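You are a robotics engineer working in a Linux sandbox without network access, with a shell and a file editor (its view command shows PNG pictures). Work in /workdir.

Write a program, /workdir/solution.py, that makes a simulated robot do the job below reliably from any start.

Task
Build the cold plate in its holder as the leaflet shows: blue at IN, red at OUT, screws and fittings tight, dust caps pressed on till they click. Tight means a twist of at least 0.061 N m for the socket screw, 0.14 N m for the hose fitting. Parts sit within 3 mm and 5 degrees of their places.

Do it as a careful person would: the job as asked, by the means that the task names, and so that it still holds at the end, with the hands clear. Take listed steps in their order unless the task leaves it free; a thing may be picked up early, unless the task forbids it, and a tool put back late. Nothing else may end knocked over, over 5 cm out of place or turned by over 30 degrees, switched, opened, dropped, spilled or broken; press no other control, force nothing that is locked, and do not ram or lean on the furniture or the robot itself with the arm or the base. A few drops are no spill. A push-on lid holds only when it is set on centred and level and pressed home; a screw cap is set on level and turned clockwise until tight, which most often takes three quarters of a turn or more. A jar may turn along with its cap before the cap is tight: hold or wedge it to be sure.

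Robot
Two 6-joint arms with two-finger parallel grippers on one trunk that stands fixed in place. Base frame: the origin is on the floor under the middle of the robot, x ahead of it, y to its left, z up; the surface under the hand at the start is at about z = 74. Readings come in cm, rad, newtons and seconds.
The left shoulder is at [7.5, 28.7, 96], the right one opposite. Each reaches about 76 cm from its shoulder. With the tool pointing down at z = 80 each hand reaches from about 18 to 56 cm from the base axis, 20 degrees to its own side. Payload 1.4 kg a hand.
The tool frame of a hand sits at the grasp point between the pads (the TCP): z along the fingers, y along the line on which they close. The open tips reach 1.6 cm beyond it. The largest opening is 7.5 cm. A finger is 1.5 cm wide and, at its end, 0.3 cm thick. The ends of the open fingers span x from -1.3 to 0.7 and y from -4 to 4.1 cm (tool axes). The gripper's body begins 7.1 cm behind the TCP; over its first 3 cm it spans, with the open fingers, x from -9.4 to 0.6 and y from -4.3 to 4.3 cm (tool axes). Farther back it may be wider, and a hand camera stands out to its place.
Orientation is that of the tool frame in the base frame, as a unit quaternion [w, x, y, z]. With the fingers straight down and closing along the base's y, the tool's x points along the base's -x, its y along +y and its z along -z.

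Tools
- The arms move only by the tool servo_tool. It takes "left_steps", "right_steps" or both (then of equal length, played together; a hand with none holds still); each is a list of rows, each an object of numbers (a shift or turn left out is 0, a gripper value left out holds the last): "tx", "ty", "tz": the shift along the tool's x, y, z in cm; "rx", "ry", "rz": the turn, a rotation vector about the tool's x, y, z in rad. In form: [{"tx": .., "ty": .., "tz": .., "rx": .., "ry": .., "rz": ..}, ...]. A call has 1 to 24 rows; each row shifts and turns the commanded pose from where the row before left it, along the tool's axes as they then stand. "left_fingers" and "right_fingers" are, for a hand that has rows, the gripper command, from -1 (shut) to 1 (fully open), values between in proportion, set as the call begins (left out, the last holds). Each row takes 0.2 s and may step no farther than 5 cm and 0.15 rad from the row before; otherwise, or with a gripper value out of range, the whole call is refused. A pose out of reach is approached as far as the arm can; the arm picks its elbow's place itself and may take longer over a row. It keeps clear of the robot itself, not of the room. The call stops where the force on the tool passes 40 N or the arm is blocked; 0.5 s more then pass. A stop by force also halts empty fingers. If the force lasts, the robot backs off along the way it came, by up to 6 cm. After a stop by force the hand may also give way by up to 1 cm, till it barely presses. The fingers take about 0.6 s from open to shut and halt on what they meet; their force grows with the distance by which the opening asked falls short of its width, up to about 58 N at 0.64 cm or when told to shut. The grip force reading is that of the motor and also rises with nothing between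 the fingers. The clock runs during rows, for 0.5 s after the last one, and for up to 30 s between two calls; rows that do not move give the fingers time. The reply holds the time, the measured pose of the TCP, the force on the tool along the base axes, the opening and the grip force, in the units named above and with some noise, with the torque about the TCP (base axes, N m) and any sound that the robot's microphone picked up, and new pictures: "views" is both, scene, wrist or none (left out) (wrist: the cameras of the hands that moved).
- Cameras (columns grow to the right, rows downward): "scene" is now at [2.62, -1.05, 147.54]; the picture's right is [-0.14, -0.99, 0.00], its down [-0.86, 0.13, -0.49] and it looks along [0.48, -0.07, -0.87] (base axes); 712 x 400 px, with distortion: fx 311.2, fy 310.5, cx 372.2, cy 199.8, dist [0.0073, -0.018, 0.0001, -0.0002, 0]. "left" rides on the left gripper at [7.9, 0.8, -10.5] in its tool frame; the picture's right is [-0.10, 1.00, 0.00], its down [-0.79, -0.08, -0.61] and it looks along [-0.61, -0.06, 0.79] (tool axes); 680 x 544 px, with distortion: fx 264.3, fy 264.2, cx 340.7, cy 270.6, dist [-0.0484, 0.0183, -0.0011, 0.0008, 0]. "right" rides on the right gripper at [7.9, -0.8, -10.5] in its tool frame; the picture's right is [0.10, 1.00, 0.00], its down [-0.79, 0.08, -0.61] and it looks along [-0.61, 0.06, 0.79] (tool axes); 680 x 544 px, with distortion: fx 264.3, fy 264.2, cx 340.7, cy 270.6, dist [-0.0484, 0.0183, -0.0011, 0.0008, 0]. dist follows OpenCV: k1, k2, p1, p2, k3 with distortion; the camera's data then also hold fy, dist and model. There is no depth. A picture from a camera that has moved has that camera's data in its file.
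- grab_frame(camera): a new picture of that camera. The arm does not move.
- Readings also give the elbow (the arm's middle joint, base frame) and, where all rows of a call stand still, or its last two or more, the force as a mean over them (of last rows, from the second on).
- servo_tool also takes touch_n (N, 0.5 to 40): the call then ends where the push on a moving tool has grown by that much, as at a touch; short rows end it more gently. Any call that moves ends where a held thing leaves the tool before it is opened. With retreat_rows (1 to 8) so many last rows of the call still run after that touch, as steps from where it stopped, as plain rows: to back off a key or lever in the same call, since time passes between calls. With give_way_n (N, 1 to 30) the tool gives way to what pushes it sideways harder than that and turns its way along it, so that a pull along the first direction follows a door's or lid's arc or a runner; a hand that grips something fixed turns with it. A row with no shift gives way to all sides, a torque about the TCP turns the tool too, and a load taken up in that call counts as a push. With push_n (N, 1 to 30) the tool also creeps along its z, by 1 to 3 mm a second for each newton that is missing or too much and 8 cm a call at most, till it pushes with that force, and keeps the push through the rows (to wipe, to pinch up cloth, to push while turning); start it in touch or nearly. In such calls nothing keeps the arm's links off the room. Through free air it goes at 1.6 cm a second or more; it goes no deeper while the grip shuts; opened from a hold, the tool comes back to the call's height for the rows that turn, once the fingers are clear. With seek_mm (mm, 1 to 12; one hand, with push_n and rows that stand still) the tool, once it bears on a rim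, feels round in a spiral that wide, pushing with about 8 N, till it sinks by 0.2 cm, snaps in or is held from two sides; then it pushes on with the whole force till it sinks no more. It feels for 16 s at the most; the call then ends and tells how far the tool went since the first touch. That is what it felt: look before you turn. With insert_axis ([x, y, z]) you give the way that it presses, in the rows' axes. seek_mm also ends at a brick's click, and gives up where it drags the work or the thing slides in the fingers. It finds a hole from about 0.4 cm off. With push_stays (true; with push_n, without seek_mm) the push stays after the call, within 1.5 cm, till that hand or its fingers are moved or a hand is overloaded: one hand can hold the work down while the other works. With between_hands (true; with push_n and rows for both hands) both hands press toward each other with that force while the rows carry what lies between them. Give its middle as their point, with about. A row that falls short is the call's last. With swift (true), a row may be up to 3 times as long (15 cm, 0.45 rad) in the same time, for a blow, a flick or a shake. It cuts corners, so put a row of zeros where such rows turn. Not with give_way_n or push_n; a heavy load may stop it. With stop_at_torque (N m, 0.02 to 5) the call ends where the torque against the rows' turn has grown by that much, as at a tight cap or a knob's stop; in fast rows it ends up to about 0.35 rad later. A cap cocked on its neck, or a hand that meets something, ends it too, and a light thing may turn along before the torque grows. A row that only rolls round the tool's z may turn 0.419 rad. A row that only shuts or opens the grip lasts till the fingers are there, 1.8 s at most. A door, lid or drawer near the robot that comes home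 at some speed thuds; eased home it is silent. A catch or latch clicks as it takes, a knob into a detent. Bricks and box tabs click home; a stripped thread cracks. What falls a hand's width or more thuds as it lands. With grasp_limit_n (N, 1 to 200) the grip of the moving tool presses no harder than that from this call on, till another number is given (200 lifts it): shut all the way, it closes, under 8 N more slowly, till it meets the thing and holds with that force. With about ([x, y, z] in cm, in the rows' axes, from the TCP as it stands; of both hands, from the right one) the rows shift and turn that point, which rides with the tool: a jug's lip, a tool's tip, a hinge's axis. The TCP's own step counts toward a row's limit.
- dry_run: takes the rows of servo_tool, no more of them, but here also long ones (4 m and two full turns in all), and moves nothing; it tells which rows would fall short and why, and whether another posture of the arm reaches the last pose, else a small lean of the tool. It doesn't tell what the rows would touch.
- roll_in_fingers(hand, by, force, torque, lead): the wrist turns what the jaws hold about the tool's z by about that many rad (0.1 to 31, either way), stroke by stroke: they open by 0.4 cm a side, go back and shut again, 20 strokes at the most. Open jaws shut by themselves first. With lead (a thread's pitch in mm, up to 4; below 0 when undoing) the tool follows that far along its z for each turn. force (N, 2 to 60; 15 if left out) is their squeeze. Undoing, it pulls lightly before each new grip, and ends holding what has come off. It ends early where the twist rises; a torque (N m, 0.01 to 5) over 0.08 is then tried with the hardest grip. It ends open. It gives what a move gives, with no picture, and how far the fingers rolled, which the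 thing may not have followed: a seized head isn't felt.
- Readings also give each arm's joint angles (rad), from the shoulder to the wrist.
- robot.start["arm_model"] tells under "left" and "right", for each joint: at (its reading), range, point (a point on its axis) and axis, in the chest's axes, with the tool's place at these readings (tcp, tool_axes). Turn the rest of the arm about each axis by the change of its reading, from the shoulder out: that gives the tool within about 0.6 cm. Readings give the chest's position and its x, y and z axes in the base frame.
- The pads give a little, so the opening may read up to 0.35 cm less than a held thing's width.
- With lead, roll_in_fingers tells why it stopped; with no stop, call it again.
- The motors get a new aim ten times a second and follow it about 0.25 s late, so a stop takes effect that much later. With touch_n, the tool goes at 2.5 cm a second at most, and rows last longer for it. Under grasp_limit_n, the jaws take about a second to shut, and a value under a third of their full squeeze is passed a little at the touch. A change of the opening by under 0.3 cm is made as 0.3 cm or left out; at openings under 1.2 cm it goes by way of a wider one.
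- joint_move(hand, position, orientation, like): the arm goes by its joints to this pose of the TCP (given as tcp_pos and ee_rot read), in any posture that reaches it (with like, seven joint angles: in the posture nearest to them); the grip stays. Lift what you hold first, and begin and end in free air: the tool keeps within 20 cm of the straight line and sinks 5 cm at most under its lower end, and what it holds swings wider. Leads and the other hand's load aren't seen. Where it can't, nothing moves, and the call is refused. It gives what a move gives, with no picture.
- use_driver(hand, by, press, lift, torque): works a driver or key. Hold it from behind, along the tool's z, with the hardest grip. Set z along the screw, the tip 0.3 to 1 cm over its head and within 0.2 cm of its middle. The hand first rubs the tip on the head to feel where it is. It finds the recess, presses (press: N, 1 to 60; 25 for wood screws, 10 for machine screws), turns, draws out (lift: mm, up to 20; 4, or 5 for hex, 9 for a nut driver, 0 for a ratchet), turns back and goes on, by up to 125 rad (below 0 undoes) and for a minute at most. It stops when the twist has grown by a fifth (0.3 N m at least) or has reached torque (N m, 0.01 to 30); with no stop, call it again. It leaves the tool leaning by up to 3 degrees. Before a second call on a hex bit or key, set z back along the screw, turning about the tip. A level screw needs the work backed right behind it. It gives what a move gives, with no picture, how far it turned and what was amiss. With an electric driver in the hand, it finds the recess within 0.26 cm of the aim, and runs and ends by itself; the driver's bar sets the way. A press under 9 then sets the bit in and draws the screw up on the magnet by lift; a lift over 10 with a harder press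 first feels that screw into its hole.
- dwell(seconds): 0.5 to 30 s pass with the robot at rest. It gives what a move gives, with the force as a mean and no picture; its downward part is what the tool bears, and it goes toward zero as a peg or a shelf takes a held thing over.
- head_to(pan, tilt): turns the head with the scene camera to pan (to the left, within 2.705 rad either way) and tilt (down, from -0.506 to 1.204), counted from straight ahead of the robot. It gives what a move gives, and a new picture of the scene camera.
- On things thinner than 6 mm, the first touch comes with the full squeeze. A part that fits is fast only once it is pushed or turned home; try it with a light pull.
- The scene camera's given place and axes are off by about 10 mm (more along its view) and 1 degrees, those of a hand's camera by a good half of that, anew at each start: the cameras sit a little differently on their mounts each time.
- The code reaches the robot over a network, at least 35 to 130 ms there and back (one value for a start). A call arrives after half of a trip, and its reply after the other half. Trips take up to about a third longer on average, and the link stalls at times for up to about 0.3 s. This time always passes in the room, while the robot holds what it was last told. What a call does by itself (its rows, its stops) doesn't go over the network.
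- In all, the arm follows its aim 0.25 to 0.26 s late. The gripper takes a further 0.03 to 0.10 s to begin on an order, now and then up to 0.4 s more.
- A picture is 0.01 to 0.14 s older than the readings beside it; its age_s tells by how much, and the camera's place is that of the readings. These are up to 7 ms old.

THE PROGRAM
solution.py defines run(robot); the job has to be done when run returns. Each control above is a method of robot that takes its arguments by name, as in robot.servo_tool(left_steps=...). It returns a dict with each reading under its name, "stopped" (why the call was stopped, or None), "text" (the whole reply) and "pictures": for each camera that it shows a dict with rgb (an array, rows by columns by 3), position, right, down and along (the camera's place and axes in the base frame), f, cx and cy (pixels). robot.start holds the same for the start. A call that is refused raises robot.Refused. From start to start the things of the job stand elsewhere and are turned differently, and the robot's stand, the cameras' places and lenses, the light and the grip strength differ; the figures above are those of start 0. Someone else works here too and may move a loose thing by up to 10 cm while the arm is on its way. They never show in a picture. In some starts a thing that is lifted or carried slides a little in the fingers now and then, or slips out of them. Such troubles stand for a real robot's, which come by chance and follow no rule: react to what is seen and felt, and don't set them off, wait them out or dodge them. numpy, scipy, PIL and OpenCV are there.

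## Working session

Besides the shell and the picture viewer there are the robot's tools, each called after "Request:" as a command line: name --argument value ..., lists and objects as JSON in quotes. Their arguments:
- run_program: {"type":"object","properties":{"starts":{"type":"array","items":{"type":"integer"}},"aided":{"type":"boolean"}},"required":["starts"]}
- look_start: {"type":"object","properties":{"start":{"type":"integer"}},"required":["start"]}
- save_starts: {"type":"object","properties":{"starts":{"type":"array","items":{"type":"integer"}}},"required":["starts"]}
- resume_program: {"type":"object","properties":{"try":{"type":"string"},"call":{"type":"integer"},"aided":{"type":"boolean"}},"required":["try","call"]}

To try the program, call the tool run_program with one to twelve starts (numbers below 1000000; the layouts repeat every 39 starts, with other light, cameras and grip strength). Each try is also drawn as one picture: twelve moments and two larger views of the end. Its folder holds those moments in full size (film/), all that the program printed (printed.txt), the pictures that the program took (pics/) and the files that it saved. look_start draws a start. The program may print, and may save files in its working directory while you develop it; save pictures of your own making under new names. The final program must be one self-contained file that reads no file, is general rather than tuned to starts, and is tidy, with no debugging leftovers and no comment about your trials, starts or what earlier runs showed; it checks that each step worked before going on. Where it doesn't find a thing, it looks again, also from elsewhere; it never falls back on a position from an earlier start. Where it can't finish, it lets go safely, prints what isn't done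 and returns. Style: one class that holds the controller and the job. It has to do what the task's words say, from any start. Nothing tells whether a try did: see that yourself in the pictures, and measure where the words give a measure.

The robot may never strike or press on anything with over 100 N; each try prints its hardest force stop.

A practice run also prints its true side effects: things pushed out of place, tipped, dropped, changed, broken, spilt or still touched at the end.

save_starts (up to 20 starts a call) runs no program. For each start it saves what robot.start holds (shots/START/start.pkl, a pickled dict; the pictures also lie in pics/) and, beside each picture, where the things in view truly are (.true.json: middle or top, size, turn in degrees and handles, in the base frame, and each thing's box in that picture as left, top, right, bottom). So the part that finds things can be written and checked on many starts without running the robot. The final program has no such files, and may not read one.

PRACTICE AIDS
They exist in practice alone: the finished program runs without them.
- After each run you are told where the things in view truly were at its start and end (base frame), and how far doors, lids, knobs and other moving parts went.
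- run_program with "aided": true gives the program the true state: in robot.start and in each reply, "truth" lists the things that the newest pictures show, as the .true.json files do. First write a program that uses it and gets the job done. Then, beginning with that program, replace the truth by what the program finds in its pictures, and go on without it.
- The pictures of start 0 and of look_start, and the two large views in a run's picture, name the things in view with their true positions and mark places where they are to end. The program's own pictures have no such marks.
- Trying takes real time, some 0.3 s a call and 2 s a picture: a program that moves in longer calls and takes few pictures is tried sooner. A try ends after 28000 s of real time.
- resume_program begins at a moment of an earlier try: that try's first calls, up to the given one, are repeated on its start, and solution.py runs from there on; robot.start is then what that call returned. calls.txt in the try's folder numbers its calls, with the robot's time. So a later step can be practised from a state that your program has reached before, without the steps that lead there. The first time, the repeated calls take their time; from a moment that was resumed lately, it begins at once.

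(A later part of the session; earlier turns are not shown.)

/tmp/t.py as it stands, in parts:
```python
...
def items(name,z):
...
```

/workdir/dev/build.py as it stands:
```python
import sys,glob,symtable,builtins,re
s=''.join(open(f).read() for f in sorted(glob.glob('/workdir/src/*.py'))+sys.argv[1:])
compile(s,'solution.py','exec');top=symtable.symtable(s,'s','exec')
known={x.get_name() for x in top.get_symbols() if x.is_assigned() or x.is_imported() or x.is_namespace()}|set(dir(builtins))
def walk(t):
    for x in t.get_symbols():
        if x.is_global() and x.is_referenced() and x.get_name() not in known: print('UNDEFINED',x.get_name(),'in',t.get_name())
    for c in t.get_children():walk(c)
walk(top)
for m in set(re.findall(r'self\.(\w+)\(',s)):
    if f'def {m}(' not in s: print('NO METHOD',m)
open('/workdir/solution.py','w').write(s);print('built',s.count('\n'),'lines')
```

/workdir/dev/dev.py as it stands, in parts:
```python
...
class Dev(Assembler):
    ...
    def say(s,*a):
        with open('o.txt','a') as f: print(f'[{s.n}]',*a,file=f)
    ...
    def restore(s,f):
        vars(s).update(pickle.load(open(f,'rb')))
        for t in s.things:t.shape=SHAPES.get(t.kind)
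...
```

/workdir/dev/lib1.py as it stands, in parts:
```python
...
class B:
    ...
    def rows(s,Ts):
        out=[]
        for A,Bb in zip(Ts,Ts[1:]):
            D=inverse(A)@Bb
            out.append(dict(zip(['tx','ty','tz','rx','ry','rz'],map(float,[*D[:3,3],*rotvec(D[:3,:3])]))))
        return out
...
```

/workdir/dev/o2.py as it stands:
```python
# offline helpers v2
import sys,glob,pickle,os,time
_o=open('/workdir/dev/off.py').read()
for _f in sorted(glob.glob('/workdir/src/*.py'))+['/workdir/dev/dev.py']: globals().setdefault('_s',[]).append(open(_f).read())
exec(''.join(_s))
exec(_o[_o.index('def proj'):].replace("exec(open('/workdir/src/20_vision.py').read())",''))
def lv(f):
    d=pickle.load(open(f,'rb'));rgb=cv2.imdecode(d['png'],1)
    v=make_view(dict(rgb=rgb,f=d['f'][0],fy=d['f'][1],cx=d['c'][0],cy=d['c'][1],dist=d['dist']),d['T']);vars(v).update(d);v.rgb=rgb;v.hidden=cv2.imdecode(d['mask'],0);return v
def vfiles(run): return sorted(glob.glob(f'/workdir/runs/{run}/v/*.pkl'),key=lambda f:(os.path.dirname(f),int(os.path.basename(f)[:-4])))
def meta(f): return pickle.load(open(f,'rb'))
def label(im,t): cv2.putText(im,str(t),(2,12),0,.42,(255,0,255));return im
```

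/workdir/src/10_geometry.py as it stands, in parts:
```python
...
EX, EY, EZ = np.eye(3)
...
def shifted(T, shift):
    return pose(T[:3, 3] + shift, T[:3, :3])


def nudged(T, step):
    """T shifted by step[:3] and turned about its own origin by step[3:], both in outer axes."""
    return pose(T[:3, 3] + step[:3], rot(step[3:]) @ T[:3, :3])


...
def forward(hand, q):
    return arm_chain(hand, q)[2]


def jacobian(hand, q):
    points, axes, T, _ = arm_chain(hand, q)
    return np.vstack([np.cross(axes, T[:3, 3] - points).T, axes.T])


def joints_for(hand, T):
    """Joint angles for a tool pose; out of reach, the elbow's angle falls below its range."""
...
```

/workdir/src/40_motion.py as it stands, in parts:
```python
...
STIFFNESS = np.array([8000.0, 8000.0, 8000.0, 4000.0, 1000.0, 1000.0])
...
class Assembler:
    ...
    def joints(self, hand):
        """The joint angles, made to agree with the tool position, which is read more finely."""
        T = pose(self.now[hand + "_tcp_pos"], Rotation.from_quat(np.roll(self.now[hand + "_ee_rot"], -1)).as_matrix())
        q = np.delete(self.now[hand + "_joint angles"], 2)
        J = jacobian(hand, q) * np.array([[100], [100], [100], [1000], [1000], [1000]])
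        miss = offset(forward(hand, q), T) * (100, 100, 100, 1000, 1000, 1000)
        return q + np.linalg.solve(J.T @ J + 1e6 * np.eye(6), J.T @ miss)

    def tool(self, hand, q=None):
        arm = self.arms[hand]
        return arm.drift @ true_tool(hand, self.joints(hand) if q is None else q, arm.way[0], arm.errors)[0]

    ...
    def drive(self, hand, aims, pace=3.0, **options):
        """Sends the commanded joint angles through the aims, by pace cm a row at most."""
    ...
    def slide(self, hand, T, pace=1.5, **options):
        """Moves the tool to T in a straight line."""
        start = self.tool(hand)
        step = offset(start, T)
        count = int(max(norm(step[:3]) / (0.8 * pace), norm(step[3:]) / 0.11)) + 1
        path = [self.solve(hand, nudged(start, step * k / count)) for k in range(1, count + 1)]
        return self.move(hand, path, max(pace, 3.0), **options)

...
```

View /tmp/a.png

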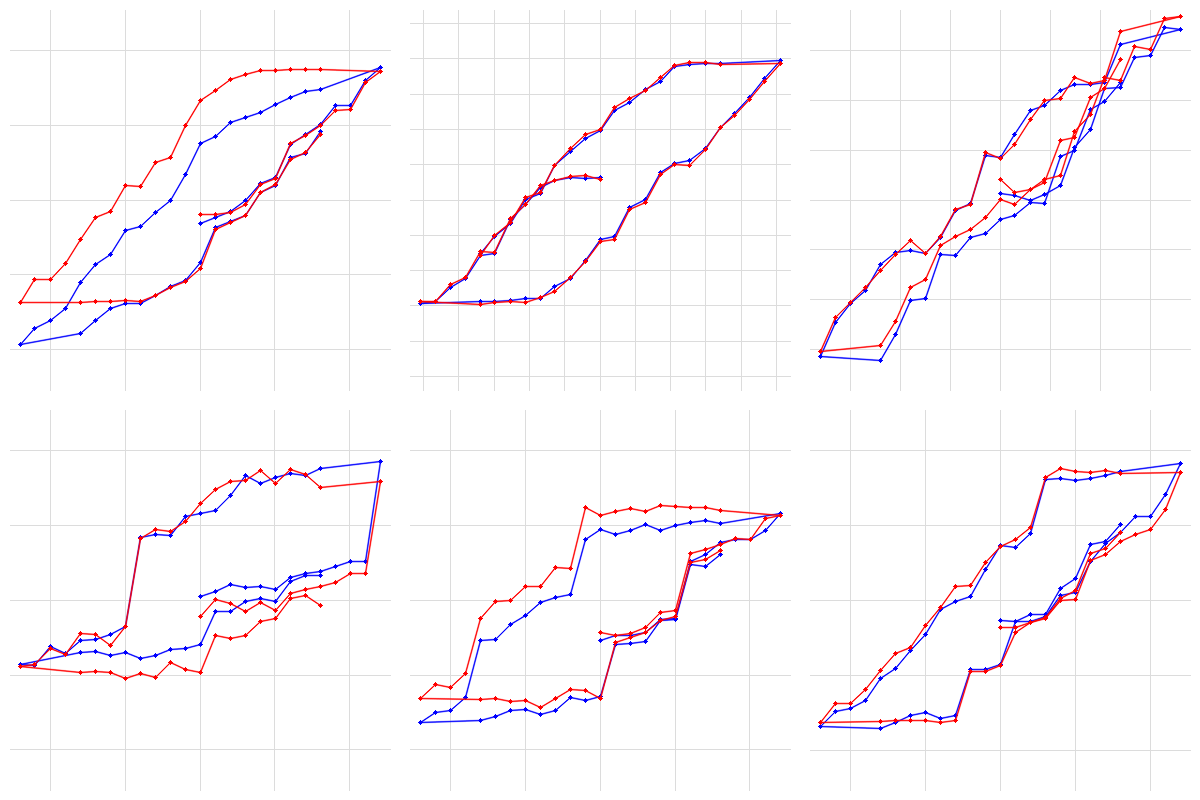

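```bash
cd /workdir && cat > /tmp/a.py <<'EOF'
exec(open('/workdir/dev/o2.py').read())
L=np.load('/workdir/runs/025_start8/L.npy')
for r in L[:56]:
    a,q,w=r[:6],r[6:12],np.r_[r[12:15],100*r[15:18]]
    J=jacobian('right',q);est=q-J.T@w/STIFFNESS
    print(' '.join(f'{x:5.1f}' for x in (a-L[0,:6])*1e3),'|',' '.join(f'{x:5.1f}' for x in (est-a)*1e3),'|',' '.join(f'{x:5.1f}' for x in J@(est-a)*[10,10,10,1e3,1e3,1e3]))
EOF
python /tmp/a.py; sed -n 3,4p runs/026_start8/t.txt
```

```text
  0.0   0.0   0.0   0.0   0.0   0.0 |   5.1  12.9  11.9  14.4  -6.8   8.9 |  -8.7  -1.0 -12.6 -15.3  38.0   1.4
  0.5  -1.8   1.2   1.0   0.9   0.8 |   0.5  15.4  12.8  16.5  -1.0   0.3 |  -7.1  -4.7 -14.4 -26.0  36.4   0.9
  1.0  -3.5   2.5   2.0   1.7   1.5 |   0.6  17.3  16.0  23.9  -4.2   2.1 |  -9.6  -5.7 -17.3 -30.5  48.7   1.2
  1.5  -5.2   3.7   3.0   2.6   2.3 |   2.0   6.1  -9.3 -22.7  -6.6   2.1 |   4.2   6.1   2.0  20.9 -16.7   3.9
  2.0  -7.0   5.0   4.0   3.5   3.0 |  -2.5  11.0   8.1  13.0   1.1   2.0 |  -4.0  -4.8 -10.0 -19.2  25.9  -4.7
  2.5  -8.8   6.3   5.0   4.4   3.8 |  -0.7  20.9   6.8   3.6  -4.7  -0.5 |  -3.8  -2.4 -14.1 -15.7  27.2   2.3
  3.0 -10.5   7.5   6.0   5.2   4.5 |   3.6  16.9  -1.2  -5.7 -15.9   3.0 |  -2.9   3.8  -8.3   5.8  17.1   9.7
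  3.5 -12.2   8.8   7.0   6.1   5.3 |  -2.5  24.3  11.9  14.5  -7.2   1.4 |  -6.8  -5.3 -18.7 -24.9  44.7   0.3
  4.0 -14.0  10.0   8.0   7.0   6.0 |   3.3   5.8 -10.0 -14.9  -0.9   3.4 |   3.1   5.0   1.7  13.5 -13.7   0.9
  4.5 -15.8  11.2   9.0   7.9   6.8 |   6.2  14.1  -0.4   1.5 -16.3  -3.0 |  -4.8   3.9  -7.6   0.7  19.3  17.5
  5.0 -17.5  12.5  10.0   8.8   7.5 |   2.2  20.6  12.7  24.5 -10.9   0.4 | -10.4  -4.0 -17.9 -27.3  51.9   7.7
  5.5 -19.2  13.7  11.0   9.6   8.2 |  -5.4  23.2   6.3  13.2   5.9  -2.0 |  -2.9  -7.3 -16.0 -30.4  30.5  -6.9
  6.0 -21.0  15.0  12.0  10.5   9.0 |   5.5  23.6   5.4  12.8 -22.2   0.3 |  -9.2   1.5 -15.9 -10.2  44.8  17.2
  6.5 -22.8  16.3  13.0  11.4   9.7 |  -2.2  22.6   6.3  14.6  -2.4  -4.2 |  -4.9  -5.0 -15.8 -26.3  34.5   2.7
  7.0 -24.5  17.5  14.0  12.3  10.5 |  -1.4  19.4   2.6  13.2  -6.8  -3.8 |  -4.4  -3.1 -12.7 -18.2  30.1   5.5
  7.5 -26.2  18.8  15.0  13.1  11.2 |  -0.4  25.3  16.9  21.2 -11.7  -0.5 | -10.2  -5.5 -21.5 -30.5  56.4   6.4
  8.0 -28.0  20.0  16.0  14.0  12.0 |  -5.4  17.5   7.2  11.9   2.3  -6.4 |  -2.6  -6.6 -13.1 -26.3  25.9  -1.3
  4.0 -14.0  10.0   8.0   7.0   6.0 |   0.7  -5.6  -2.4 -15.1  -4.8  -4.7 |   3.0   3.5   5.3  15.1 -17.7   7.3
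  2.0  -7.0   5.0   4.0   3.5   3.0 |  -4.3 -15.9 -16.2 -34.1   6.8  -5.4 |  12.9   4.9  17.5  32.8 -58.4  -3.5
  0.0   0.0   0.0   0.0   0.0   0.0 |  -1.3 -12.3  13.0  -1.6  13.1   1.7 |   0.1  -3.5   2.3  -7.5  -6.6 -10.0
 -1.0   3.5  -2.5  -2.0  -1.7  -1.5 |  -3.2 -15.8   8.4 -13.9  18.9  -1.2 |   4.8  -2.6   7.1  -0.3 -26.8 -12.7
 -1.5   5.2  -3.7  -3.0  -2.6  -2.3 |   0.6 -14.3   8.6 -18.2  14.9  -0.9 |   3.8   0.1   6.6   4.1 -26.9  -7.0
 -2.0   7.0  -5.0  -4.0  -3.5  -3.0 |   6.3 -25.4  -7.6 -34.0   1.7   0.7 |   7.4   9.7  19.9  39.3 -54.3   4.7
 -2.5   8.8  -6.3  -5.0  -4.4  -3.8 |   1.0 -18.5   6.2 -15.2  17.8   0.8 |   4.1   0.1   9.5   5.0 -30.7  -9.6
 -3.0  10.5  -7.5  -6.0  -5.2  -4.5 |   6.7 -24.1   2.6 -20.4  -0.1   6.4 |   2.3   6.8  14.3  27.8 -31.2   1.4
 -3.5  12.2  -8.8  -7.0  -6.1  -5.3 |   3.6 -20.6  -3.9 -24.1   8.7   5.4 |   6.0   5.5  15.0  25.6 -41.3  -5.7
 -4.0  14.0 -10.0  -8.0  -7.0  -6.0 |   1.0 -27.4  -5.3 -22.9  18.9   3.9 |   8.5   3.4  19.2  22.4 -52.6 -12.8
 -4.5  15.8 -11.2  -9.0  -7.9  -6.8 |   0.2 -23.7  -8.4 -39.5   6.4  -2.5 |  11.1   6.9  19.9  37.4 -61.5  -1.4
 -5.0  17.5 -12.5 -10.0  -8.8  -7.5 |   3.5 -18.1   6.1 -18.2   3.3   1.0 |   2.3   3.6   9.7  16.3 -25.5   0.9
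 -5.5  19.2 -13.7 -11.0  -9.6  -8.2 |   3.1 -27.7   0.5 -23.8   8.4   0.4 |   5.8   4.8  17.4  25.0 -44.8  -2.0
 -6.0  21.0 -15.0 -12.0 -10.5  -9.0 |  -2.6 -22.8   4.6 -19.8  22.5  -0.5 |   7.3  -1.1  12.9   7.5 -41.7 -14.8
 -6.5  22.8 -16.3 -13.0 -11.4  -9.7 |   3.2 -16.4   2.9 -24.3   7.4   5.4 |   4.4   4.3  10.4  20.0 -32.0  -5.4
 -7.0  24.5 -17.5 -14.0 -12.3 -10.5 |   0.4 -23.6   2.2 -21.9  19.3  -2.5 |   7.0   1.4  14.4  12.0 -45.3  -8.4
 -7.5  26.2 -18.8 -15.0 -13.1 -11.2 |   4.4 -25.0  -1.5 -24.8   9.2   2.8 |   5.9   5.7  16.7  25.6 -44.7  -3.0
 -8.0  28.0 -20.0 -16.0 -14.0 -12.0 |   0.2 -18.9   6.5 -18.4  23.0   3.1 |   5.4  -0.4   9.9   4.4 -34.9 -15.3
 -8.0  28.0 -20.0 -16.0 -14.0 -12.0 |   3.8 -22.7   4.0 -16.6  14.5   2.9 |   3.8   2.7  12.7  12.6 -34.4  -6.8
 -8.0  28.0 -20.0 -16.0 -14.0 -12.0 |   2.0 -19.1   4.9 -17.8  18.8   2.6 |   4.6   1.1  10.5   7.6 -33.9 -10.7
 -4.0  14.0 -10.0  -8.0  -7.0  -6.0 |   0.1  -8.9  -0.0  -9.5   8.9   1.2 |   3.2   0.7   5.8   5.6 -18.8  -5.9
 -2.0   7.0  -5.0  -4.0  -3.5  -3.0 |   7.0   2.7   8.0   9.0 -13.8   6.2 |  -7.4   2.7  -5.2   0.0  24.9   9.6
 -1.0   3.5  -2.5  -2.0  -1.7  -1.5 |   0.5   0.9  -4.8  -9.9   5.1  -3.8 |   3.2   1.4   2.1   3.2 -15.0   0.8
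  0.0   0.0   0.0   0.0   0.0   0.0 |  -1.8   2.1 -13.4 -25.9   6.6  -4.0 |   8.7   3.6   6.0  16.1 -34.6  -2.1
  1.0  -3.5   2.5   2.0   1.7   1.5 |  -3.2  12.6  10.2  15.7  -5.5  -1.1 |  -5.3  -5.1 -11.9 -19.7  33.2   0.7
  2.0  -7.0   5.0   4.0   3.5   3.0 |  -3.1  13.3  -0.2   0.6  -0.7  -1.0 |  -0.0  -2.1  -7.3  -8.2  11.0  -1.8
  3.0 -10.5   7.5   6.0   5.2   4.5 |  -0.1  19.5   4.0  13.1  -2.3   1.9 |  -4.9  -3.2 -13.3 -19.6  31.1  -0.5
  4.0 -14.0  10.0   8.0   7.0   6.0 |  -1.8  25.1  12.4  19.1  -1.8   0.7 |  -7.5  -6.5 -19.8 -32.4  46.4  -1.4
  5.0 -17.5  12.5  10.0   8.8   7.5 |   7.3  18.6  -4.3  -1.4 -24.5   4.7 |  -5.3   6.6  -8.6  10.6  24.4  16.8
  6.0 -21.0  15.0  12.0  10.5   9.0 |  -3.0  24.5   7.0  11.7  -3.7  -1.1 |  -4.6  -4.9 -16.9 -23.9  36.0  -0.0
  7.0 -24.5  17.5  14.0  12.3  10.5 |  -4.4  22.9  -5.0  12.4 -10.2  -0.8 |  -2.4  -2.8 -11.9 -11.6  29.2   1.7
  8.0 -28.0  20.0  16.0  14.0  12.0 |  -0.1  21.5 -10.2   9.2 -19.2  -5.8 |  -2.8   1.5  -9.0  -1.7  24.1  15.0
  8.0 -28.0  20.0  16.0  14.0  12.0 |  -6.9  27.2  -1.5  20.1  -0.9  -6.1 |  -2.9  -7.1 -16.1 -29.3  34.9  -1.2
  8.0 -28.0  20.0  16.0  14.0  12.0 |  -7.6  31.3   1.5  22.8  -4.4  -1.9 |  -4.5  -7.9 -19.6 -31.1  46.1  -3.6
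 -8.0  28.0 -20.0 -16.0 -14.0 -12.0 |  -1.4 -20.7   6.7 -19.3  22.1   0.1 |   6.2  -1.0  11.0   5.3 -37.5 -14.0
 -8.0  28.0 -20.0 -16.0 -14.0 -12.0 |   3.8 -21.1   2.0 -25.1   9.7   2.6 |   5.1   4.6  13.4  21.0 -39.2  -3.8
  8.0 -28.0  20.0  16.0  14.0  12.0 |  -6.4  34.8  28.8  43.2   1.1   1.5 | -14.1 -15.3 -32.8 -64.2  85.4  -8.2
  8.0 -28.0  20.0  16.0  14.0  12.0 |  -4.6  19.2   9.0  12.0  -3.8   3.4 |  -4.4  -5.5 -14.6 -20.2  35.2  -5.4
 -4.0  14.0 -10.0  -8.0  -7.0  -6.0 |  -5.5 -18.9 -12.3 -29.5  17.3  -7.3 |  12.9   1.7  17.7  21.6 -60.0  -9.3
[291] dwell {'seconds': 0.5} clock: 331.0 | left_tcp_pos: [21.62, 45.84, 102.48] | left_ee_rot: [0.185, -0.335, 0.92, 0.087] | left_wrist_force: [-0.2, 0.1, 1.0] | left_mean force: [0.38, 0.12, 0.65] | left_ft_torque: [0.02, -0.02, 0.0] | left_grip_width: 7.49 | left_gripper_force: 0.0 | left_joint angles: [-0.775, -0.384, 0.0, 1.963, 1.15, 1.576, -0.075] | left_elbow: [0.4, 24.51, 120.5] | right_tcp_pos: [48.49, 3.99, 87.14] | right_ee_rot: [0.273, -0.359, 0.888, 0.095] | right_wrist_force: [-1.5, 0.3, 0.2] | right_mean force: [-0.31, -0.06, -0.18] | right_ft_torque: [0.03, -0.01, 0.03] | right_grip_width: 0.68 | right_gripper_force: 44.9 | right_joint angles: [0.674, 0.759, 0.0, 1.276, 0.52, 1.545, -0.087] | right_elbow: [21.8, -17.39, 115.21] | chest position: [0.0, 0.01, 96.0] | chest axes: [[1.0, 0.0, 0.0], [0.0, 1.0, 0.0], [0.0, 0.0, 1.0]] | head pan, tilt: [0.052, 1.0]
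[292] grab_frame {'camera': 'right'} taken
```

```bash
cd /workdir && cat > dev/e9.py <<'EOF'
def main(s):
    s.restore('/workdir/runs/024_start8/ck_over.pkl');h='right';a=s.arms[h]
    s.slide(h,shifted(s.tool(h),6*EZ-3*EX))
    def raw():return np.r_[np.delete(s.now[h+'_joint angles'],2)*1e3,np.array(s.now[h+'_tcp_pos'])*100]
    for name,step in(('tx',(.025,0,0,0,0,0)),('ry',(0,0,0,0,.002,0)),('j4',3),('j5',4)):
        def nxt(k): return a.aim+np.eye(6)[step]*.0015*k if name[0]=='j' else joints_for(h,nudged(forward(h,a.aim),np.array(step)*k))
        s.drive(h,[nxt(30)]);s.say(name);r=raw();rows=[]
        for i in range(28):
            s.drive(h,[nxt(1)]);rows.append(raw()-r);r=raw()
        for n,c in zip('123456xyz',np.array(rows).T): s.say(n,''.join(f'{x:3.0f}' if abs(x)>.5 else '  .' for x in c))
EOF
python dev/build.py dev/dev.py dev/e9.py
```

```text
built 1114 lines
```

Request:
resume_program --try "024_start8" --call 288 --aided true

```text
start 8: the program ran to its end; ended at 420 s after 117 calls; force stops 0; side effects: cp screw2 is still touched; picture: runs/027_start8/film.png
truly, at the start (base frame, cm): copper base plate middle [50.7, 30.4, 74.9], turned -98.0 degrees; skived fin insert middle [40.9, 43.5, 74.6], turned -27.0 degrees; skived fin insert middle [47.0, 16.9, 74.6], turned 69.0 degrees; fibre gasket middle [41.5, 26.0, 75.8], turned -90.0 degrees; manifold block middle [52.4, 47.2, 74.8], turned -88.0 degrees; socket screw middle [48.3, -8.0, 75.7], turned 18.0 degrees; socket screw middle [40.3, 12.6, 74.3], turned -170.0 degrees; socket screw middle [40.5, -11.5, 75.7], turned -90.0 degrees; socket screw middle [45.2, -22.8, 74.3], turned -157.0 degrees; hose fitting middle [41.4, 5.9, 75.1], turned -20.0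 degrees; dust cap middle [61.5, 4.9, 74.7], turned -122.0 degrees; hose fitting middle [55.7, -13.1, 75.1], turned 156.0 degrees; dust cap middle [54.0, -7.3, 74.7], turned 116.0 degrees; hex driver middle [50.1, -24.1, 80.9], turned -90.0 degrees; cold plate leaflet middle [72.3, 30.8, 87.3], turned -86.0 degrees
truly, at the end (base frame, cm): copper base plate middle [53.5, 8.0, 75.7], turned 90.0 degrees; skived fin insert middle [53.5, 5.9, 76.0], turned -91.0 degrees; fibre gasket middle [53.5, 7.9, 75.7], turned -90.0 degrees; manifold block middle [53.5, 7.9, 76.6], turned -90.0 degrees; socket screw middle [48.3, -8.0, 75.7], turned 18.0 degrees; socket screw middle [40.3, 12.6, 74.3], turned -170.0 degrees; socket screw middle [48.7, 0.8, 85.6], turned -49.0 degrees; socket screw middle [45.2, -22.8, 74.3], turned -157.0 degrees; hose fitting middle [41.4, 5.9, 75.1], turned -20.0 degrees; dust cap middle [61.5, 4.9, 74.7], turned -122.0 degrees; hose fitting middle [55.7, -13.1, 75.1], turned 156.0 degrees; dust cap middle [54.0, -7.3, 74.7], turned 116.0 degrees; hex driver middle [50.1, -24.1, 80.9], turned -90.0 degrees; fansink leaflet middle [75.6, -15.0, 87.3], turned 90.0 degrees; cold plate leaflet middle [72.3, 30.8, 87.3], turned -86.0 degrees
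```

```bash
cd /workdir && cat runs/027_start8/o.txt | cut -c6-200
```

```text
 tx
 1   .  . -2  .  .  .  .  .  .  .  . -2  .  .  .  .  .  .  .  .  .  . -1  .  .  .  .  .
 2   .  .  .  .  .  .  .  .  .  .  .  .  1  2  .  .  .  .  .  .  2  .  3  .  .  .  6  .
 3   . -3 -4  .  .  . -5  . -2  .  . -2  . -5 -1  .  .  .  .  .  .  . -9  .  .  . -7  .
 4   .  .  1  .  .  .  2  .  2  .  .  .  .  2  .  .  .  .  .  .  .  .  3  .  .  .  4  .
 5   .  .  .  .  .  .  .  .  .  .  .  .  .  .  .  .  .  .  .  . -2  2 -2  .  .  .  .  .
 6   2  .  .  .  .  . -2  2 -2  .  .  .  .  .  .  .  .  .  .  .  .  .  .  .  .  .  .  .
 x   2  6  3  .  1  .  9  .  6  .  1  4  .  9  2  1  .  1  1 -1  1  1  9  1  1  .  6  1
 y   1  9 -1  1  .  .  2  . -1  1  .  .  .  3  2  .  .  . -2 -1  .  .  1  1 -1  .  4 -1
 z   3 10 10  1  .  1 13  1  5  .  1  2  .  5  .  .  .  1  .  .  .  . -4  2  .  1  2  .
 ry
 1   .  .  .  . -1  .  .  .  . -2  . -3  .  .  .  .  .  .  .  . -2  .  .  .  .  . -2 -2
 2   .  .  .  . 14  .  .  2  .  .  .  .  .  5  .  .  .  9  .  7  1  .  7  .  .  2  .  4
 3   .  .  .  .-32  .  . -5  .  .  .  .  .-12  .  .  .-14 -2-10 -4  .-16  .  . -7  . -7
 4   .  .  .  . 28  .  .  9  .  .  .  .  . 10  .  .  . 11  1  7  7  . 12  .  .  9  .  2
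 5   .  .  .  . -7 -2  .  .  .  .  .-12  .  .  .  .  .  .  . -3  .  . -4  .  . -2  .-10
 6  -2  .  .  .  2  .  .  .  .  .  .  .  .  1  .  .  .  2  .  .  2  .  .  .  .  .  .  .
 x   1  1  .  1  .  3 -1-10  1  .  1 -1  1  2  .  1  1  3  .  1 -3  .  4 -1  . -6  1  4
 y   1  . -1  .  9 -4  1 -5  .  .  . -1 -1  2  .  . -3  2  1  7 -8  .  1  3  . -2  .  8
 z   3  1  .  .  6 -3  1 -1  .  .  1  .  .  3  .  .  . -6  7 -8  .  1  3  2 -1  .  1  2
 j4
 1   .  .  .  .  .  .  .  . -1  .  .  .  .  .  1 -1  .  .  .  .  .  .  .  .  .  . -2  .
 2   .  .  . -2  2  .  2  .  .  .  .  .  .  .  .  .  .  .  .  .  .  .  .  .  .  .  .  .
 3   .  .  .  .  .  . -2  .  .  . -1  .  5  .  .  .  .  .  .  .  .  .  .  .  .  .  3  .
 4   .  .  .  5  .  . 12  .  .  .  .  . -2 11  . -2  7  .  .  .  .  5  .  .  .  .  4  .
 5   .  .  . -2  .  .  .  .  .  .  .  .  . -3  .  .  .  .  .  .  .  .  .  .  .  .  .  .
 6   .  .  .  .  .  .  .  .  .  .  .  .  .  2  . -2  2  . -2  2  . -2  .  2  .  .  .  .
 x   1  .  . -6  .  .-19  .  2  .  1  . -6-24  .  8-17  .  2  .  .-11  1  .  .  .-12  .
 y   .  1 -1-10  . -1-12  . -2  .  .  . -4-12  5 -3-14  .  .  . -1 -6 -1  .  1  .-14  .
 z   1  1 -1  1 -4  .-11  1  1  .  .  .-17  .  1 -2-10  1  3 -2  . -5  2  .  1 -1-15  2
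 j5
 1   .  .  .  . -2  2  .  .  . -2  2  . -2  2  .  .  .  .  . -2  2 -2  .  .  .  2  .  .
 2   .  .  2 -2  2  .  .  .  .  .  .  . -2  2  .  .  .  .  .  .  .  .  .  .  .  3  .  .
 3   .  .  . -2  .  . -2  2  .  .  .  .  .  .  .  . -5  .  . -2  .  .  2  . -2 -9  .  .
 4   .  .  1 -1  1  . -5  .  .  .  .  .  5  .  .  .  4  .  .  .  .  .  .  .  .  7  2  .
 5   .  .  1  .  .  .  7  .  .  4  .  .  9  .  .  .  3  .  .  2  .  .  2  .  . 10  4  .
 6   .  .  2 -2  .  .  .  .  .  .  .  .  .  .  .  .  2  . -2  .  2  . -2  2  .  .  .  .
 x  -2  1  1  .  2  . 14  2  .  3 -1  . -3 -1  .  .  7  .  2  4 -1  .  3  .  1  7  4 -1
 y   2  . -4  1 -3  1  1 -4  . -4  1 -1-16  2  .  . -5  1 -2 -4  2  . -4  .  . -7 -4  .
 z  -1  . -2  1  3  1  1 -1  .  1 -1  . -2 -2  .  .  8 -1  2  .  .  . -1  .  .  9  . -1
```

```bash
cd /workdir && cat > dev/e9.py <<'EOF'
def main(s):
    s.restore('/workdir/runs/024_start8/ck_over.pkl');h='right';a=s.arms[h]
    s.slide(h,shifted(s.tool(h),6*EZ-3*EX))
    def raw():return np.r_[s.joints(h)*1e3,np.array(s.now[h+'_tcp_pos'])*100]
    for name,step in(('tx',(.025,0,0,0,0,0)),('ry',(0,0,0,0,.002,0)),('j4',3),('j5',4)):
        def nxt(k): return a.aim+np.eye(6)[step]*.0015*k if name[0]=='j' else joints_for(h,nudged(forward(h,a.aim),np.array(step)*k))
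        s.drive(h,[nxt(30)]);s.say(name);r=raw();rows=[]
        for i in range(28):
            g=nxt(1);s.drive(h,[g-np.eye(6)[1]*.008*np.sign(g[1]-s.joints(h)[1]),g]);rows.append(raw()-r);r=raw()
        for n,c in zip('123456xyz',np.array(rows).T): s.say(n,''.join(f'{x:3.0f}' if abs(x)>.5 else '  .' for x in c))
EOF
python dev/build.py dev/dev.py dev/e9.py
```

```text
built 1114 lines
```

Request:
resume_program --try "024_start8" --call 288 --aided true

```text
start 8: the program ran to its end; ended at 445 s after 117 calls; force stops 0; side effects: cp screw2 is still touched; picture: runs/028_start8/film.png
truly, at the start (base frame, cm): copper base plate middle [50.7, 30.4, 74.9], turned -98.0 degrees; skived fin insert middle [40.9, 43.5, 74.6], turned -27.0 degrees; skived fin insert middle [47.0, 16.9, 74.6], turned 69.0 degrees; fibre gasket middle [41.5, 26.0, 75.8], turned -90.0 degrees; manifold block middle [52.4, 47.2, 74.8], turned -88.0 degrees; socket screw middle [48.3, -8.0, 75.7], turned 18.0 degrees; socket screw middle [40.3, 12.6, 74.3], turned -170.0 degrees; socket screw middle [40.5, -11.5, 75.7], turned -90.0 degrees; socket screw middle [45.2, -22.8, 74.3], turned -157.0 degrees; hose fitting middle [41.4, 5.9, 75.1], turned -20.0 degrees; dust cap middle [61.5, 4.9, 74.7], turned -122.0 degrees; hose fitting middle [55.7, -13.1, 75.1], turned 156.0 degrees; dust cap middle [54.0, -7.3, 74.7], turned 116.0 degrees; hex driver middle [50.1, -24.1, 80.9], turned -90.0 degrees; cold plate leaflet middle [72.3, 30.8, 87.3], turned -86.0 degrees
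truly, at the end (base frame, cm): copper base plate middle [53.5, 8.0, 75.7], turned 90.0 degrees; skived fin insert middle [53.5, 5.9, 76.0], turned -91.0 degrees; fibre gasket middle [53.5, 7.9, 75.7], turned -90.0 degrees; manifold block middle [53.5, 7.9, 76.6], turned -90.0 degrees; socket screw middle [48.3, -8.0, 75.7], turned 18.0 degrees; socket screw middle [40.3, 12.6, 74.3], turned -170.0 degrees; socket screw middle [48.9, 1.1, 85.3], turned -49.0 degrees; socket screw middle [45.2, -22.8, 74.3], turned -157.0 degrees; hose fitting middle [41.4, 5.9, 75.1], turned -20.0 degrees; dust cap middle [61.5, 4.9, 74.7], turned -122.0 degrees; hose fitting middle [55.7, -13.1, 75.1], turned 156.0 degrees; dust cap middle [54.0, -7.3, 74.7], turned 116.0 degrees; hex driver middle [50.1, -24.1, 80.9], turned -90.0 degrees; fansink leaflet middle [75.6, -15.0, 87.3], turned 90.0 degrees; cold plate leaflet middle [72.3, 30.8, 87.3], turned -86.0 degrees
```

```bash
cd /workdir && cat runs/028_start8/o.txt | cut -c6-200
```

```text
 tx
 1   1  2 -2 -1  3 -1 -1  . -1  1 -1  . -1  .  . -1  .  .  2 -3  .  .  .  . -1  .  .  .
 2   . -1  1  .  .  .  .  2 -1  1  .  .  2  1  .  .  1  1  2  1  .  .  2  5  .  .  .  .
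 3  -6-12 -5 -1  .  1 -1 -1  . -1 -1 -1 -4 -3  .  .  . -2  1 -3 -1  1 -1 -9  .  .  .  .
 4   3  9  5  1 -5 -5  6  1 -5  1  1  1  2  .  .  .  . -1  .  2  . -2  4  6 -4  .  .  1
 5   4  .  .  .  2  . -1  .  .  1  .  .  . -1  . -2  1  1  . -1  . -1  1  2 -1  .  .  .
 6   2  .  . -1  1 -1  .  .  1 -1  .  .  .  .  . -1  .  1  . -1  .  .  .  .  .  .  .  .
 x   6  4  8  5 -2 11 -6 -1 13 -2  4 -2  7  4 -2  3  .  6 -9  8  3  2 -6  7  8  1  1 -1
 y   6 15 -8 -6 20  .-11  1  4  1 -5  2 -1  4  2 -3 -1  5  5 -9  1  1 -4  3  5  .  . -2
 z  17 39  6  .  6  1 -2 -8 12 -3  1  .  5  3  1 -1 -4  4-15  .  1  2 -9 -1  4  1 -1  .
 ry
 1   1 -2  .  . -1  .  . -1  . -2  1 -1  1 -1  .  .  .  .  . -1  .  .  .  .  .  . -1  .
 2   5  2  .  .  7  1  .  1  .  7  2 -1  2  7  1  . -1  6  2  1  5  1  .  3  3  4  1  3
 3 -13-10  .  . -9 -2 -2 -1 -8 -6 -6 -2 -2-12  1 -2  . -8-14  .-12  .  .  .-12 -7 -1 -5
 4  16  6  . -1 12  .  2  2  5  8  1  2  2 11  2  2  1  4 10  .  9  2 -2  5  9  6  1  2
 5  -1 -7  1 -1 -1 -1 -5  .  . -7  2 -1  1 -3 -2  .  . -1  . -2 -1  1 -1 -3  .  . -3  .
 6   3  1  .  .  .  3 -1  3 -1 -2  2 -1  1  1  .  .  .  .  . -1  1  .  .  .  .  .  .  3
 x -10  7 -1  2 -6  4 -6  .  8 -8  8  1 -3  . -6  . -3  5  9  1  3 -5  6-13  5  2 -3  3
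 y   1  6 -2  1 -7  3  7 -4  3 -4  9 -2  . -2 -4  . -3  3  4 -2  2 -4  3 -5  3 -1 -1  2
 z   4 21 -2  3-14  2  4 -2 22-23  6  8 -5 -4-10  5  2-11 27 -3  7 -8  2-18 18 -5 -6  .
 j4
 1  -1 -1  1 -2  .  .  . -1  .  . -1  1 -1  . -1  .  1 -1  .  .  .  .  .  .  .  .  .  .
 2   .  .  .  1  1  .  .  .  1 -1 -1  1 -1  1  . -1  1  .  .  .  .  .  .  . -1  .  .  1
 3  -5  .  4  2 -5 -2  5  .  2 -2  3  .  . -1 -5  1  1 -5  3 10  .  3 -2  . -1  1  2  .
 4   7  1 -4  4  .  4 -5  4 -4  7 -3  7 -2  5  3 -2  . 10  1-10  2 -2  6  1  2  .  .  3
 5   1 -1  2 -2  .  1  . -1 -2  1  .  2 -2  1 -2  .  2 -2  .  .  .  . -1  .  1  .  .  .
 6   1 -2  2 -1  2  .  . -1  .  .  . -1  1  .  .  .  .  .  .  .  .  .  .  1  .  .  .  .
 x   1 -1 -6 -9 10 -4 -2 -5  3 -8  1-15  5 -8  5  4 -4 -9 -7  1 -3 -1 -6 -3 -2 -2 -3 -4
 y  -6 -3  4-15  7 -4  1-10  4 -7 -2 -7  2 -7  1  2  2-10 -8 -2 -2  . -5  . -4 -2 -1 -6
 z  12 -1-12-13 11  2-14 -2 -9  6 -4-11  6 -6 15  4 -8 10-10-23 -2 -8  2 -1  4 -2 -7 -4
 j5
 1  -2 -1  .  .  2 -2  .  1 -1  .  1  .  .  .  . -1  1  2 -3  1 -1  .  1 -1  .  .  .  .
 2   .  1  . -1  1 -1  .  .  .  .  .  1  .  1 -2  .  1  1  2  .  .  . -1  1  .  1  .  .
 3  -1  3 -4 -8 14 -8  2  1  9-10 -4  2 -2  .  6  . -8  5 -1  . -2 -1  4 16-16 -2  2  .
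 4   3 -9 10  1 -9  8 -2 -1 -8  9  4 -5  6 -6 -3  .  9 -5  2  2  .  .-11 -4 13 -2 -3  1
 5   1  3  . -1  7 -2  2  6  .  .  .  3  .  3  1  1  5  2 -1  .  .  .  5 -1  4  . -1  .
 6   2 -1  .  .  1 -1  . -1  .  .  .  . -1  1  .  . -1  1 -2  1 -1  .  .  1  .  .  .  .
 x   3 16-12 15-10  8  2  4  .  2 -2  9 -6 12 -3  3  1 -6  7 -5  5  2 16-23 11  6  3 -3
 y -12 -1 -8 10 -5 -7 -4 -2 -6  1  3 -1 -7  5 -5 -4 -6  7-14  . -2  2  7-21  .  5  4 -1
 z   1 -9  7 28-42 26 -8 -2-24 25 12 -8  4 -2 -8 -1 13-16 -6 -2  3  3 -3-53 43  2 -1 -1
```

```bash
cd /workdir && cat > dev/e9.py <<'EOF'
def main(s):
    s.restore('/workdir/runs/024_start8/ck_over.pkl');h='right';a=s.arms[h]
    s.slide(h,shifted(s.tool(h),6*EZ-3*EX))
    def raw():return np.r_[s.joints(h)*1e3,np.array(s.now[h+'_tcp_pos'])*100]
    for name,up,step in(('still 2cm',2,(0,0,0)),('x 2cm',2,(.025,0,0)),('y 2cm',2,(0,.025,0)),('x .4',.4,(.025,0,0)),('y .4',.4,(0,.025,0))):
        s.say(name);rows=[]
        for i in range(16):
            T=shifted(forward(h,a.aim),step);s.drive(h,[joints_for(h,shifted(T,k*up*EZ)) for k in ((1,1,.75,.5,.25,0) if up>1 else (1,0))]);rows.append(raw())
        for n,c in zip('123456xyz',(np.array(rows)-rows[1]).T): s.say(n,''.join(f'{x:4.0f}' for x in c))
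EOF
python dev/build.py dev/dev.py dev/e9.py
```

```text
built 1113 lines
```

Request:
resume_program --try "024_start8" --call 288 --aided true

```text
start 8: the program ran to its end; ended at 447 s after 81 calls; force stops 0; side effects: cp screw2 is still touched; picture: runs/029_start8/film.png
truly, at the start (base frame, cm): copper base plate middle [50.7, 30.4, 74.9], turned -98.0 degrees; skived fin insert middle [40.9, 43.5, 74.6], turned -27.0 degrees; skived fin insert middle [47.0, 16.9, 74.6], turned 69.0 degrees; fibre gasket middle [41.5, 26.0, 75.8], turned -90.0 degrees; manifold block middle [52.4, 47.2, 74.8], turned -88.0 degrees; socket screw middle [48.3, -8.0, 75.7], turned 18.0 degrees; socket screw middle [40.3, 12.6, 74.3], turned -170.0 degrees; socket screw middle [40.5, -11.5, 75.7], turned -90.0 degrees; socket screw middle [45.2, -22.8, 74.3], turned -157.0 degrees; hose fitting middle [41.4, 5.9, 75.1], turned -20.0 degrees; dust cap middle [61.5, 4.9, 74.7], turned -122.0 degrees; hose fitting middle [55.7, -13.1, 75.1], turned 156.0 degrees; dust cap middle [54.0, -7.3, 74.7], turned 116.0 degrees; hex driver middle [50.1, -24.1, 80.9], turned -90.0 degrees; cold plate leaflet middle [72.3, 30.8, 87.3], turned -86.0 degrees
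truly, at the end (base frame, cm): copper base plate middle [53.5, 8.0, 75.7], turned 90.0 degrees; skived fin insert middle [53.5, 5.9, 76.0], turned -91.0 degrees; skived fin insert middle [53.5, 10.0, 76.0], turned 90.0 degrees; fibre gasket middle [53.5, 7.9, 75.7], turned -90.0 degrees; manifold block middle [53.5, 7.9, 76.6], turned -90.0 degrees; socket screw middle [40.3, 12.6, 74.3], turned -170.0 degrees; socket screw middle [48.5, 4.2, 87.0], turned -47.0 degrees; socket screw middle [45.2, -22.8, 74.3], turned -157.0 degrees; hose fitting middle [41.4, 5.9, 75.1], turned -20.0 degrees; dust cap middle [61.5, 4.9, 74.7], turned -122.0 degrees; hose fitting middle [55.7, -13.1, 75.1], turned 156.0 degrees; dust cap middle [54.0, -7.3, 74.7], turned 116.0 degrees; hex driver middle [50.1, -24.1, 80.9], turned -90.0 degrees; fansink leaflet middle [75.6, -15.0, 87.3], turned 90.0 degrees; cold plate leaflet middle [72.3, 30.8, 87.3], turned -86.0 degrees
```

```bash
cd /workdir && cat runs/029_start8/o.txt | cut -c6-200
```

```text
 still 2cm
 1   -1   0   1   2   3   3   3   4   5   3   5   6   6   6   7   7
 2    3   0  -0  -0  -1  -2  -2  -3  -4  -4  -4  -6  -6  -6  -7  -8
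 3    6   0   6  -2   8   4   5   3  11   7   5  10   8   9   5  13
 4   -1   0  -3   3  -1  -1  -0   1  -3  -1   4   2   1   1   4   2
 5   -0   0   1   2   2   2   3   3   4   3   4   4   4   5   5   5
 6    0   0   1   3   2   2   4   4   4   5   6   6   6   6   6   6
 x  -10   0  -8  -6 -22 -15 -17 -18 -29 -19 -30 -37 -32 -35 -33 -47
 y  -13   0  -4   7  -2   4   4   7   2   2   7   4   8   8  13   2
 z  -36   0 -15   6 -23  -7  -3   5 -15  -2   3  -6   3   0  18  -9
 x 2cm
 1    0   0   1   0  -0   1   1   1   1   1   1   1   2   1   2   2
 2    1   0  -0  -1  -1  -1  -1  -2  -2  -2  -2  -2  -4  -4  -4  -4
 3    2   0   1   0   3  -0  -7  -5  -9  -9  -7  -5  -8 -10 -10 -10
 4   -3   0  -2  -2  -1  -0   3   3   5   5   5   4   6   7   5   9
 5    0   0   0  -0  -0   0   0   0   0   0  -0  -0   0  -0  -0   0
 6   -1   0  -1  -1  -0  -1  -1  -1   0   0  -1  -1   0   0   1  -1
 x    0   0   0   1  -3  -2   6   2   8   7   3   2   3   6   8   3
 y    0   0   3   4  -4   5  10   8  14  13  12   9  15  15  19  13
 z   -7   0   1   7  -3   6  25  22  35  36  33  27  42  50  50  46
 y 2cm
 1   -1   0   0   1   1   2   3   4   5   6   6   7   8   9  10  10
 2    1   0   1   1  -1   0   0   0  -0  -0  -0  -1  -1  -1  -1  -1
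 3    0   0  -5  -6  -2  -1   1  -2  -2  -5  -3  -8   3  -9  -7 -12
 4    0   0   4   4   4   2   1   3   5   7   6   7   3   8   9  10
 5   -1   0   0   0  -0  -0   1   2   3   3   3   3   3   5   5   6
 6   -2   0   0   0  -1   1   2   4   3   4   4   6   6   8   8   9
 x    0   0   4   3  -3 -10 -15 -14 -20 -20 -24 -18 -35 -23 -32 -25
 y   -2   0   5   7   3   9  10  14  17  21  22  32  23  40  38  46
 z   -5   0  11  12   8   0  -7   2   6  11   8  27  -7  29  22  39
 x .4
 1    0   0   0   0  -0  -0   0   0  -0  -0  -1  -1  -2  -1  -2  -2
 2    0   0   0   0   1   0   1   0   0   1   1   1   1   1   2   1
 3   -2   0   0   1  -0   1   0   0  -1  -0  -2  -2 -10 -11 -14 -14
 4    2   0  -0  -0   2   1   2   3   6   6   6   6   8  10  11  11
 5    0   0   0   0  -1  -0  -0  -1  -0  -0   0  -0  -0   1   1   1
 6    0   0   0   0   0   0   1  -0  -1  -1   0  -0   1   1   0   0
 x   -1   0  -1  -3  -3  -3  -5  -6  -8  -8  -4  -3  10   7  14  14
 y    0   0   1   1  -2  -2  -2  -4  -8  -9  -8  -8  -3  -1  -2  -1
 z    1   0  -3  -4  -5  -3  -6  -6  -6  -8  -5  -5  20  21  28  30
 y .4
 1   -0   0   0  -0   1  -1   2   1   2   2   2   2   2   3   3   3
 2    0   0   1   2   2   4   5   7   7   7   7   7   7   8   9  12
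 3   -1   0  -1  -2  -2  -2  -6  -7 -12 -12 -12 -12 -15 -22 -22 -22
 4    1   0   1   3   2   2   5   5   7   7   7   7   8   9  11  12
 5   -0   0   0  -0  -0  -1  -0  -1   0   0   0   0   0  -0  -0   0
 6   -1   0   0  -1  -1   0  -0  -0  -0  -0  -0  -0   0   0   0   0
 x    1   0  -3  -2  -3  -1  -4  -3   2   3   3   3   5  14  11   9
 y   -2   0   1  -1   3  -3   8   7  15  15  16  15  20  32  29  27
 z   -1   0  -5  -7  -9 -18 -11 -16  -1   1   1   1   6  24  22   4
```

```bash
cd /workdir && cat > /tmp/a.py <<'EOF'
exec(open('/workdir/dev/o2.py').read())
for f in glob.glob('/workdir/runs/*/ck_cal*.pkl'):
    d=pickle.load(open(f,'rb'))
    for h,a in d['arms'].items(): print(f[14:24],h,(a.errors[42:46]*1e3).round(1),(a.band*1e3).round(1),(a.sag*1e3).round(1))
EOF
python /tmp/a.py; python dev/kfit3.py 2>&1 | tail -20 | cut -c1-220
```

```text
016_start8 left [-0.  -5.8  0.  -2.3] [ 4.2 13.5 13.   9.2  8.3  6.7] [-1.7  6.  -3.9 -4.4 -1.1  2.6]
016_start8 right [-3.4 -6.8  0.  -2.4] [ 5.2 15.1 12.2  6.7  6.5  7. ] [-1.8  4.  -2.  -5.1 -0.4  3.4]
Traceback (most recent call last):
  File "/workdir/dev/kfit3.py", line 11, in <module>
    v.tau=torque(h,v.q);v.e=(joints_for(h,v.cmd)-v.qq)
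          ~~~~~~^^^^^^^
  File "<string>", line 5, in torque
ValueError: too many values to unpack (expected 3)Traceback (most recent call last):
  File "/tmp/a.py", line 4, in <module>
    for h,a in d['arms'].items(): print(f[14:24],h,(a.errors[42:46]*1e3).round(1),(a.band*1e3).round(1),(a.sag*1e3).round(1))
                                                                                   ^^^^^^
AttributeError: 'types.SimpleNamespace' object has no attribute 'band'
```

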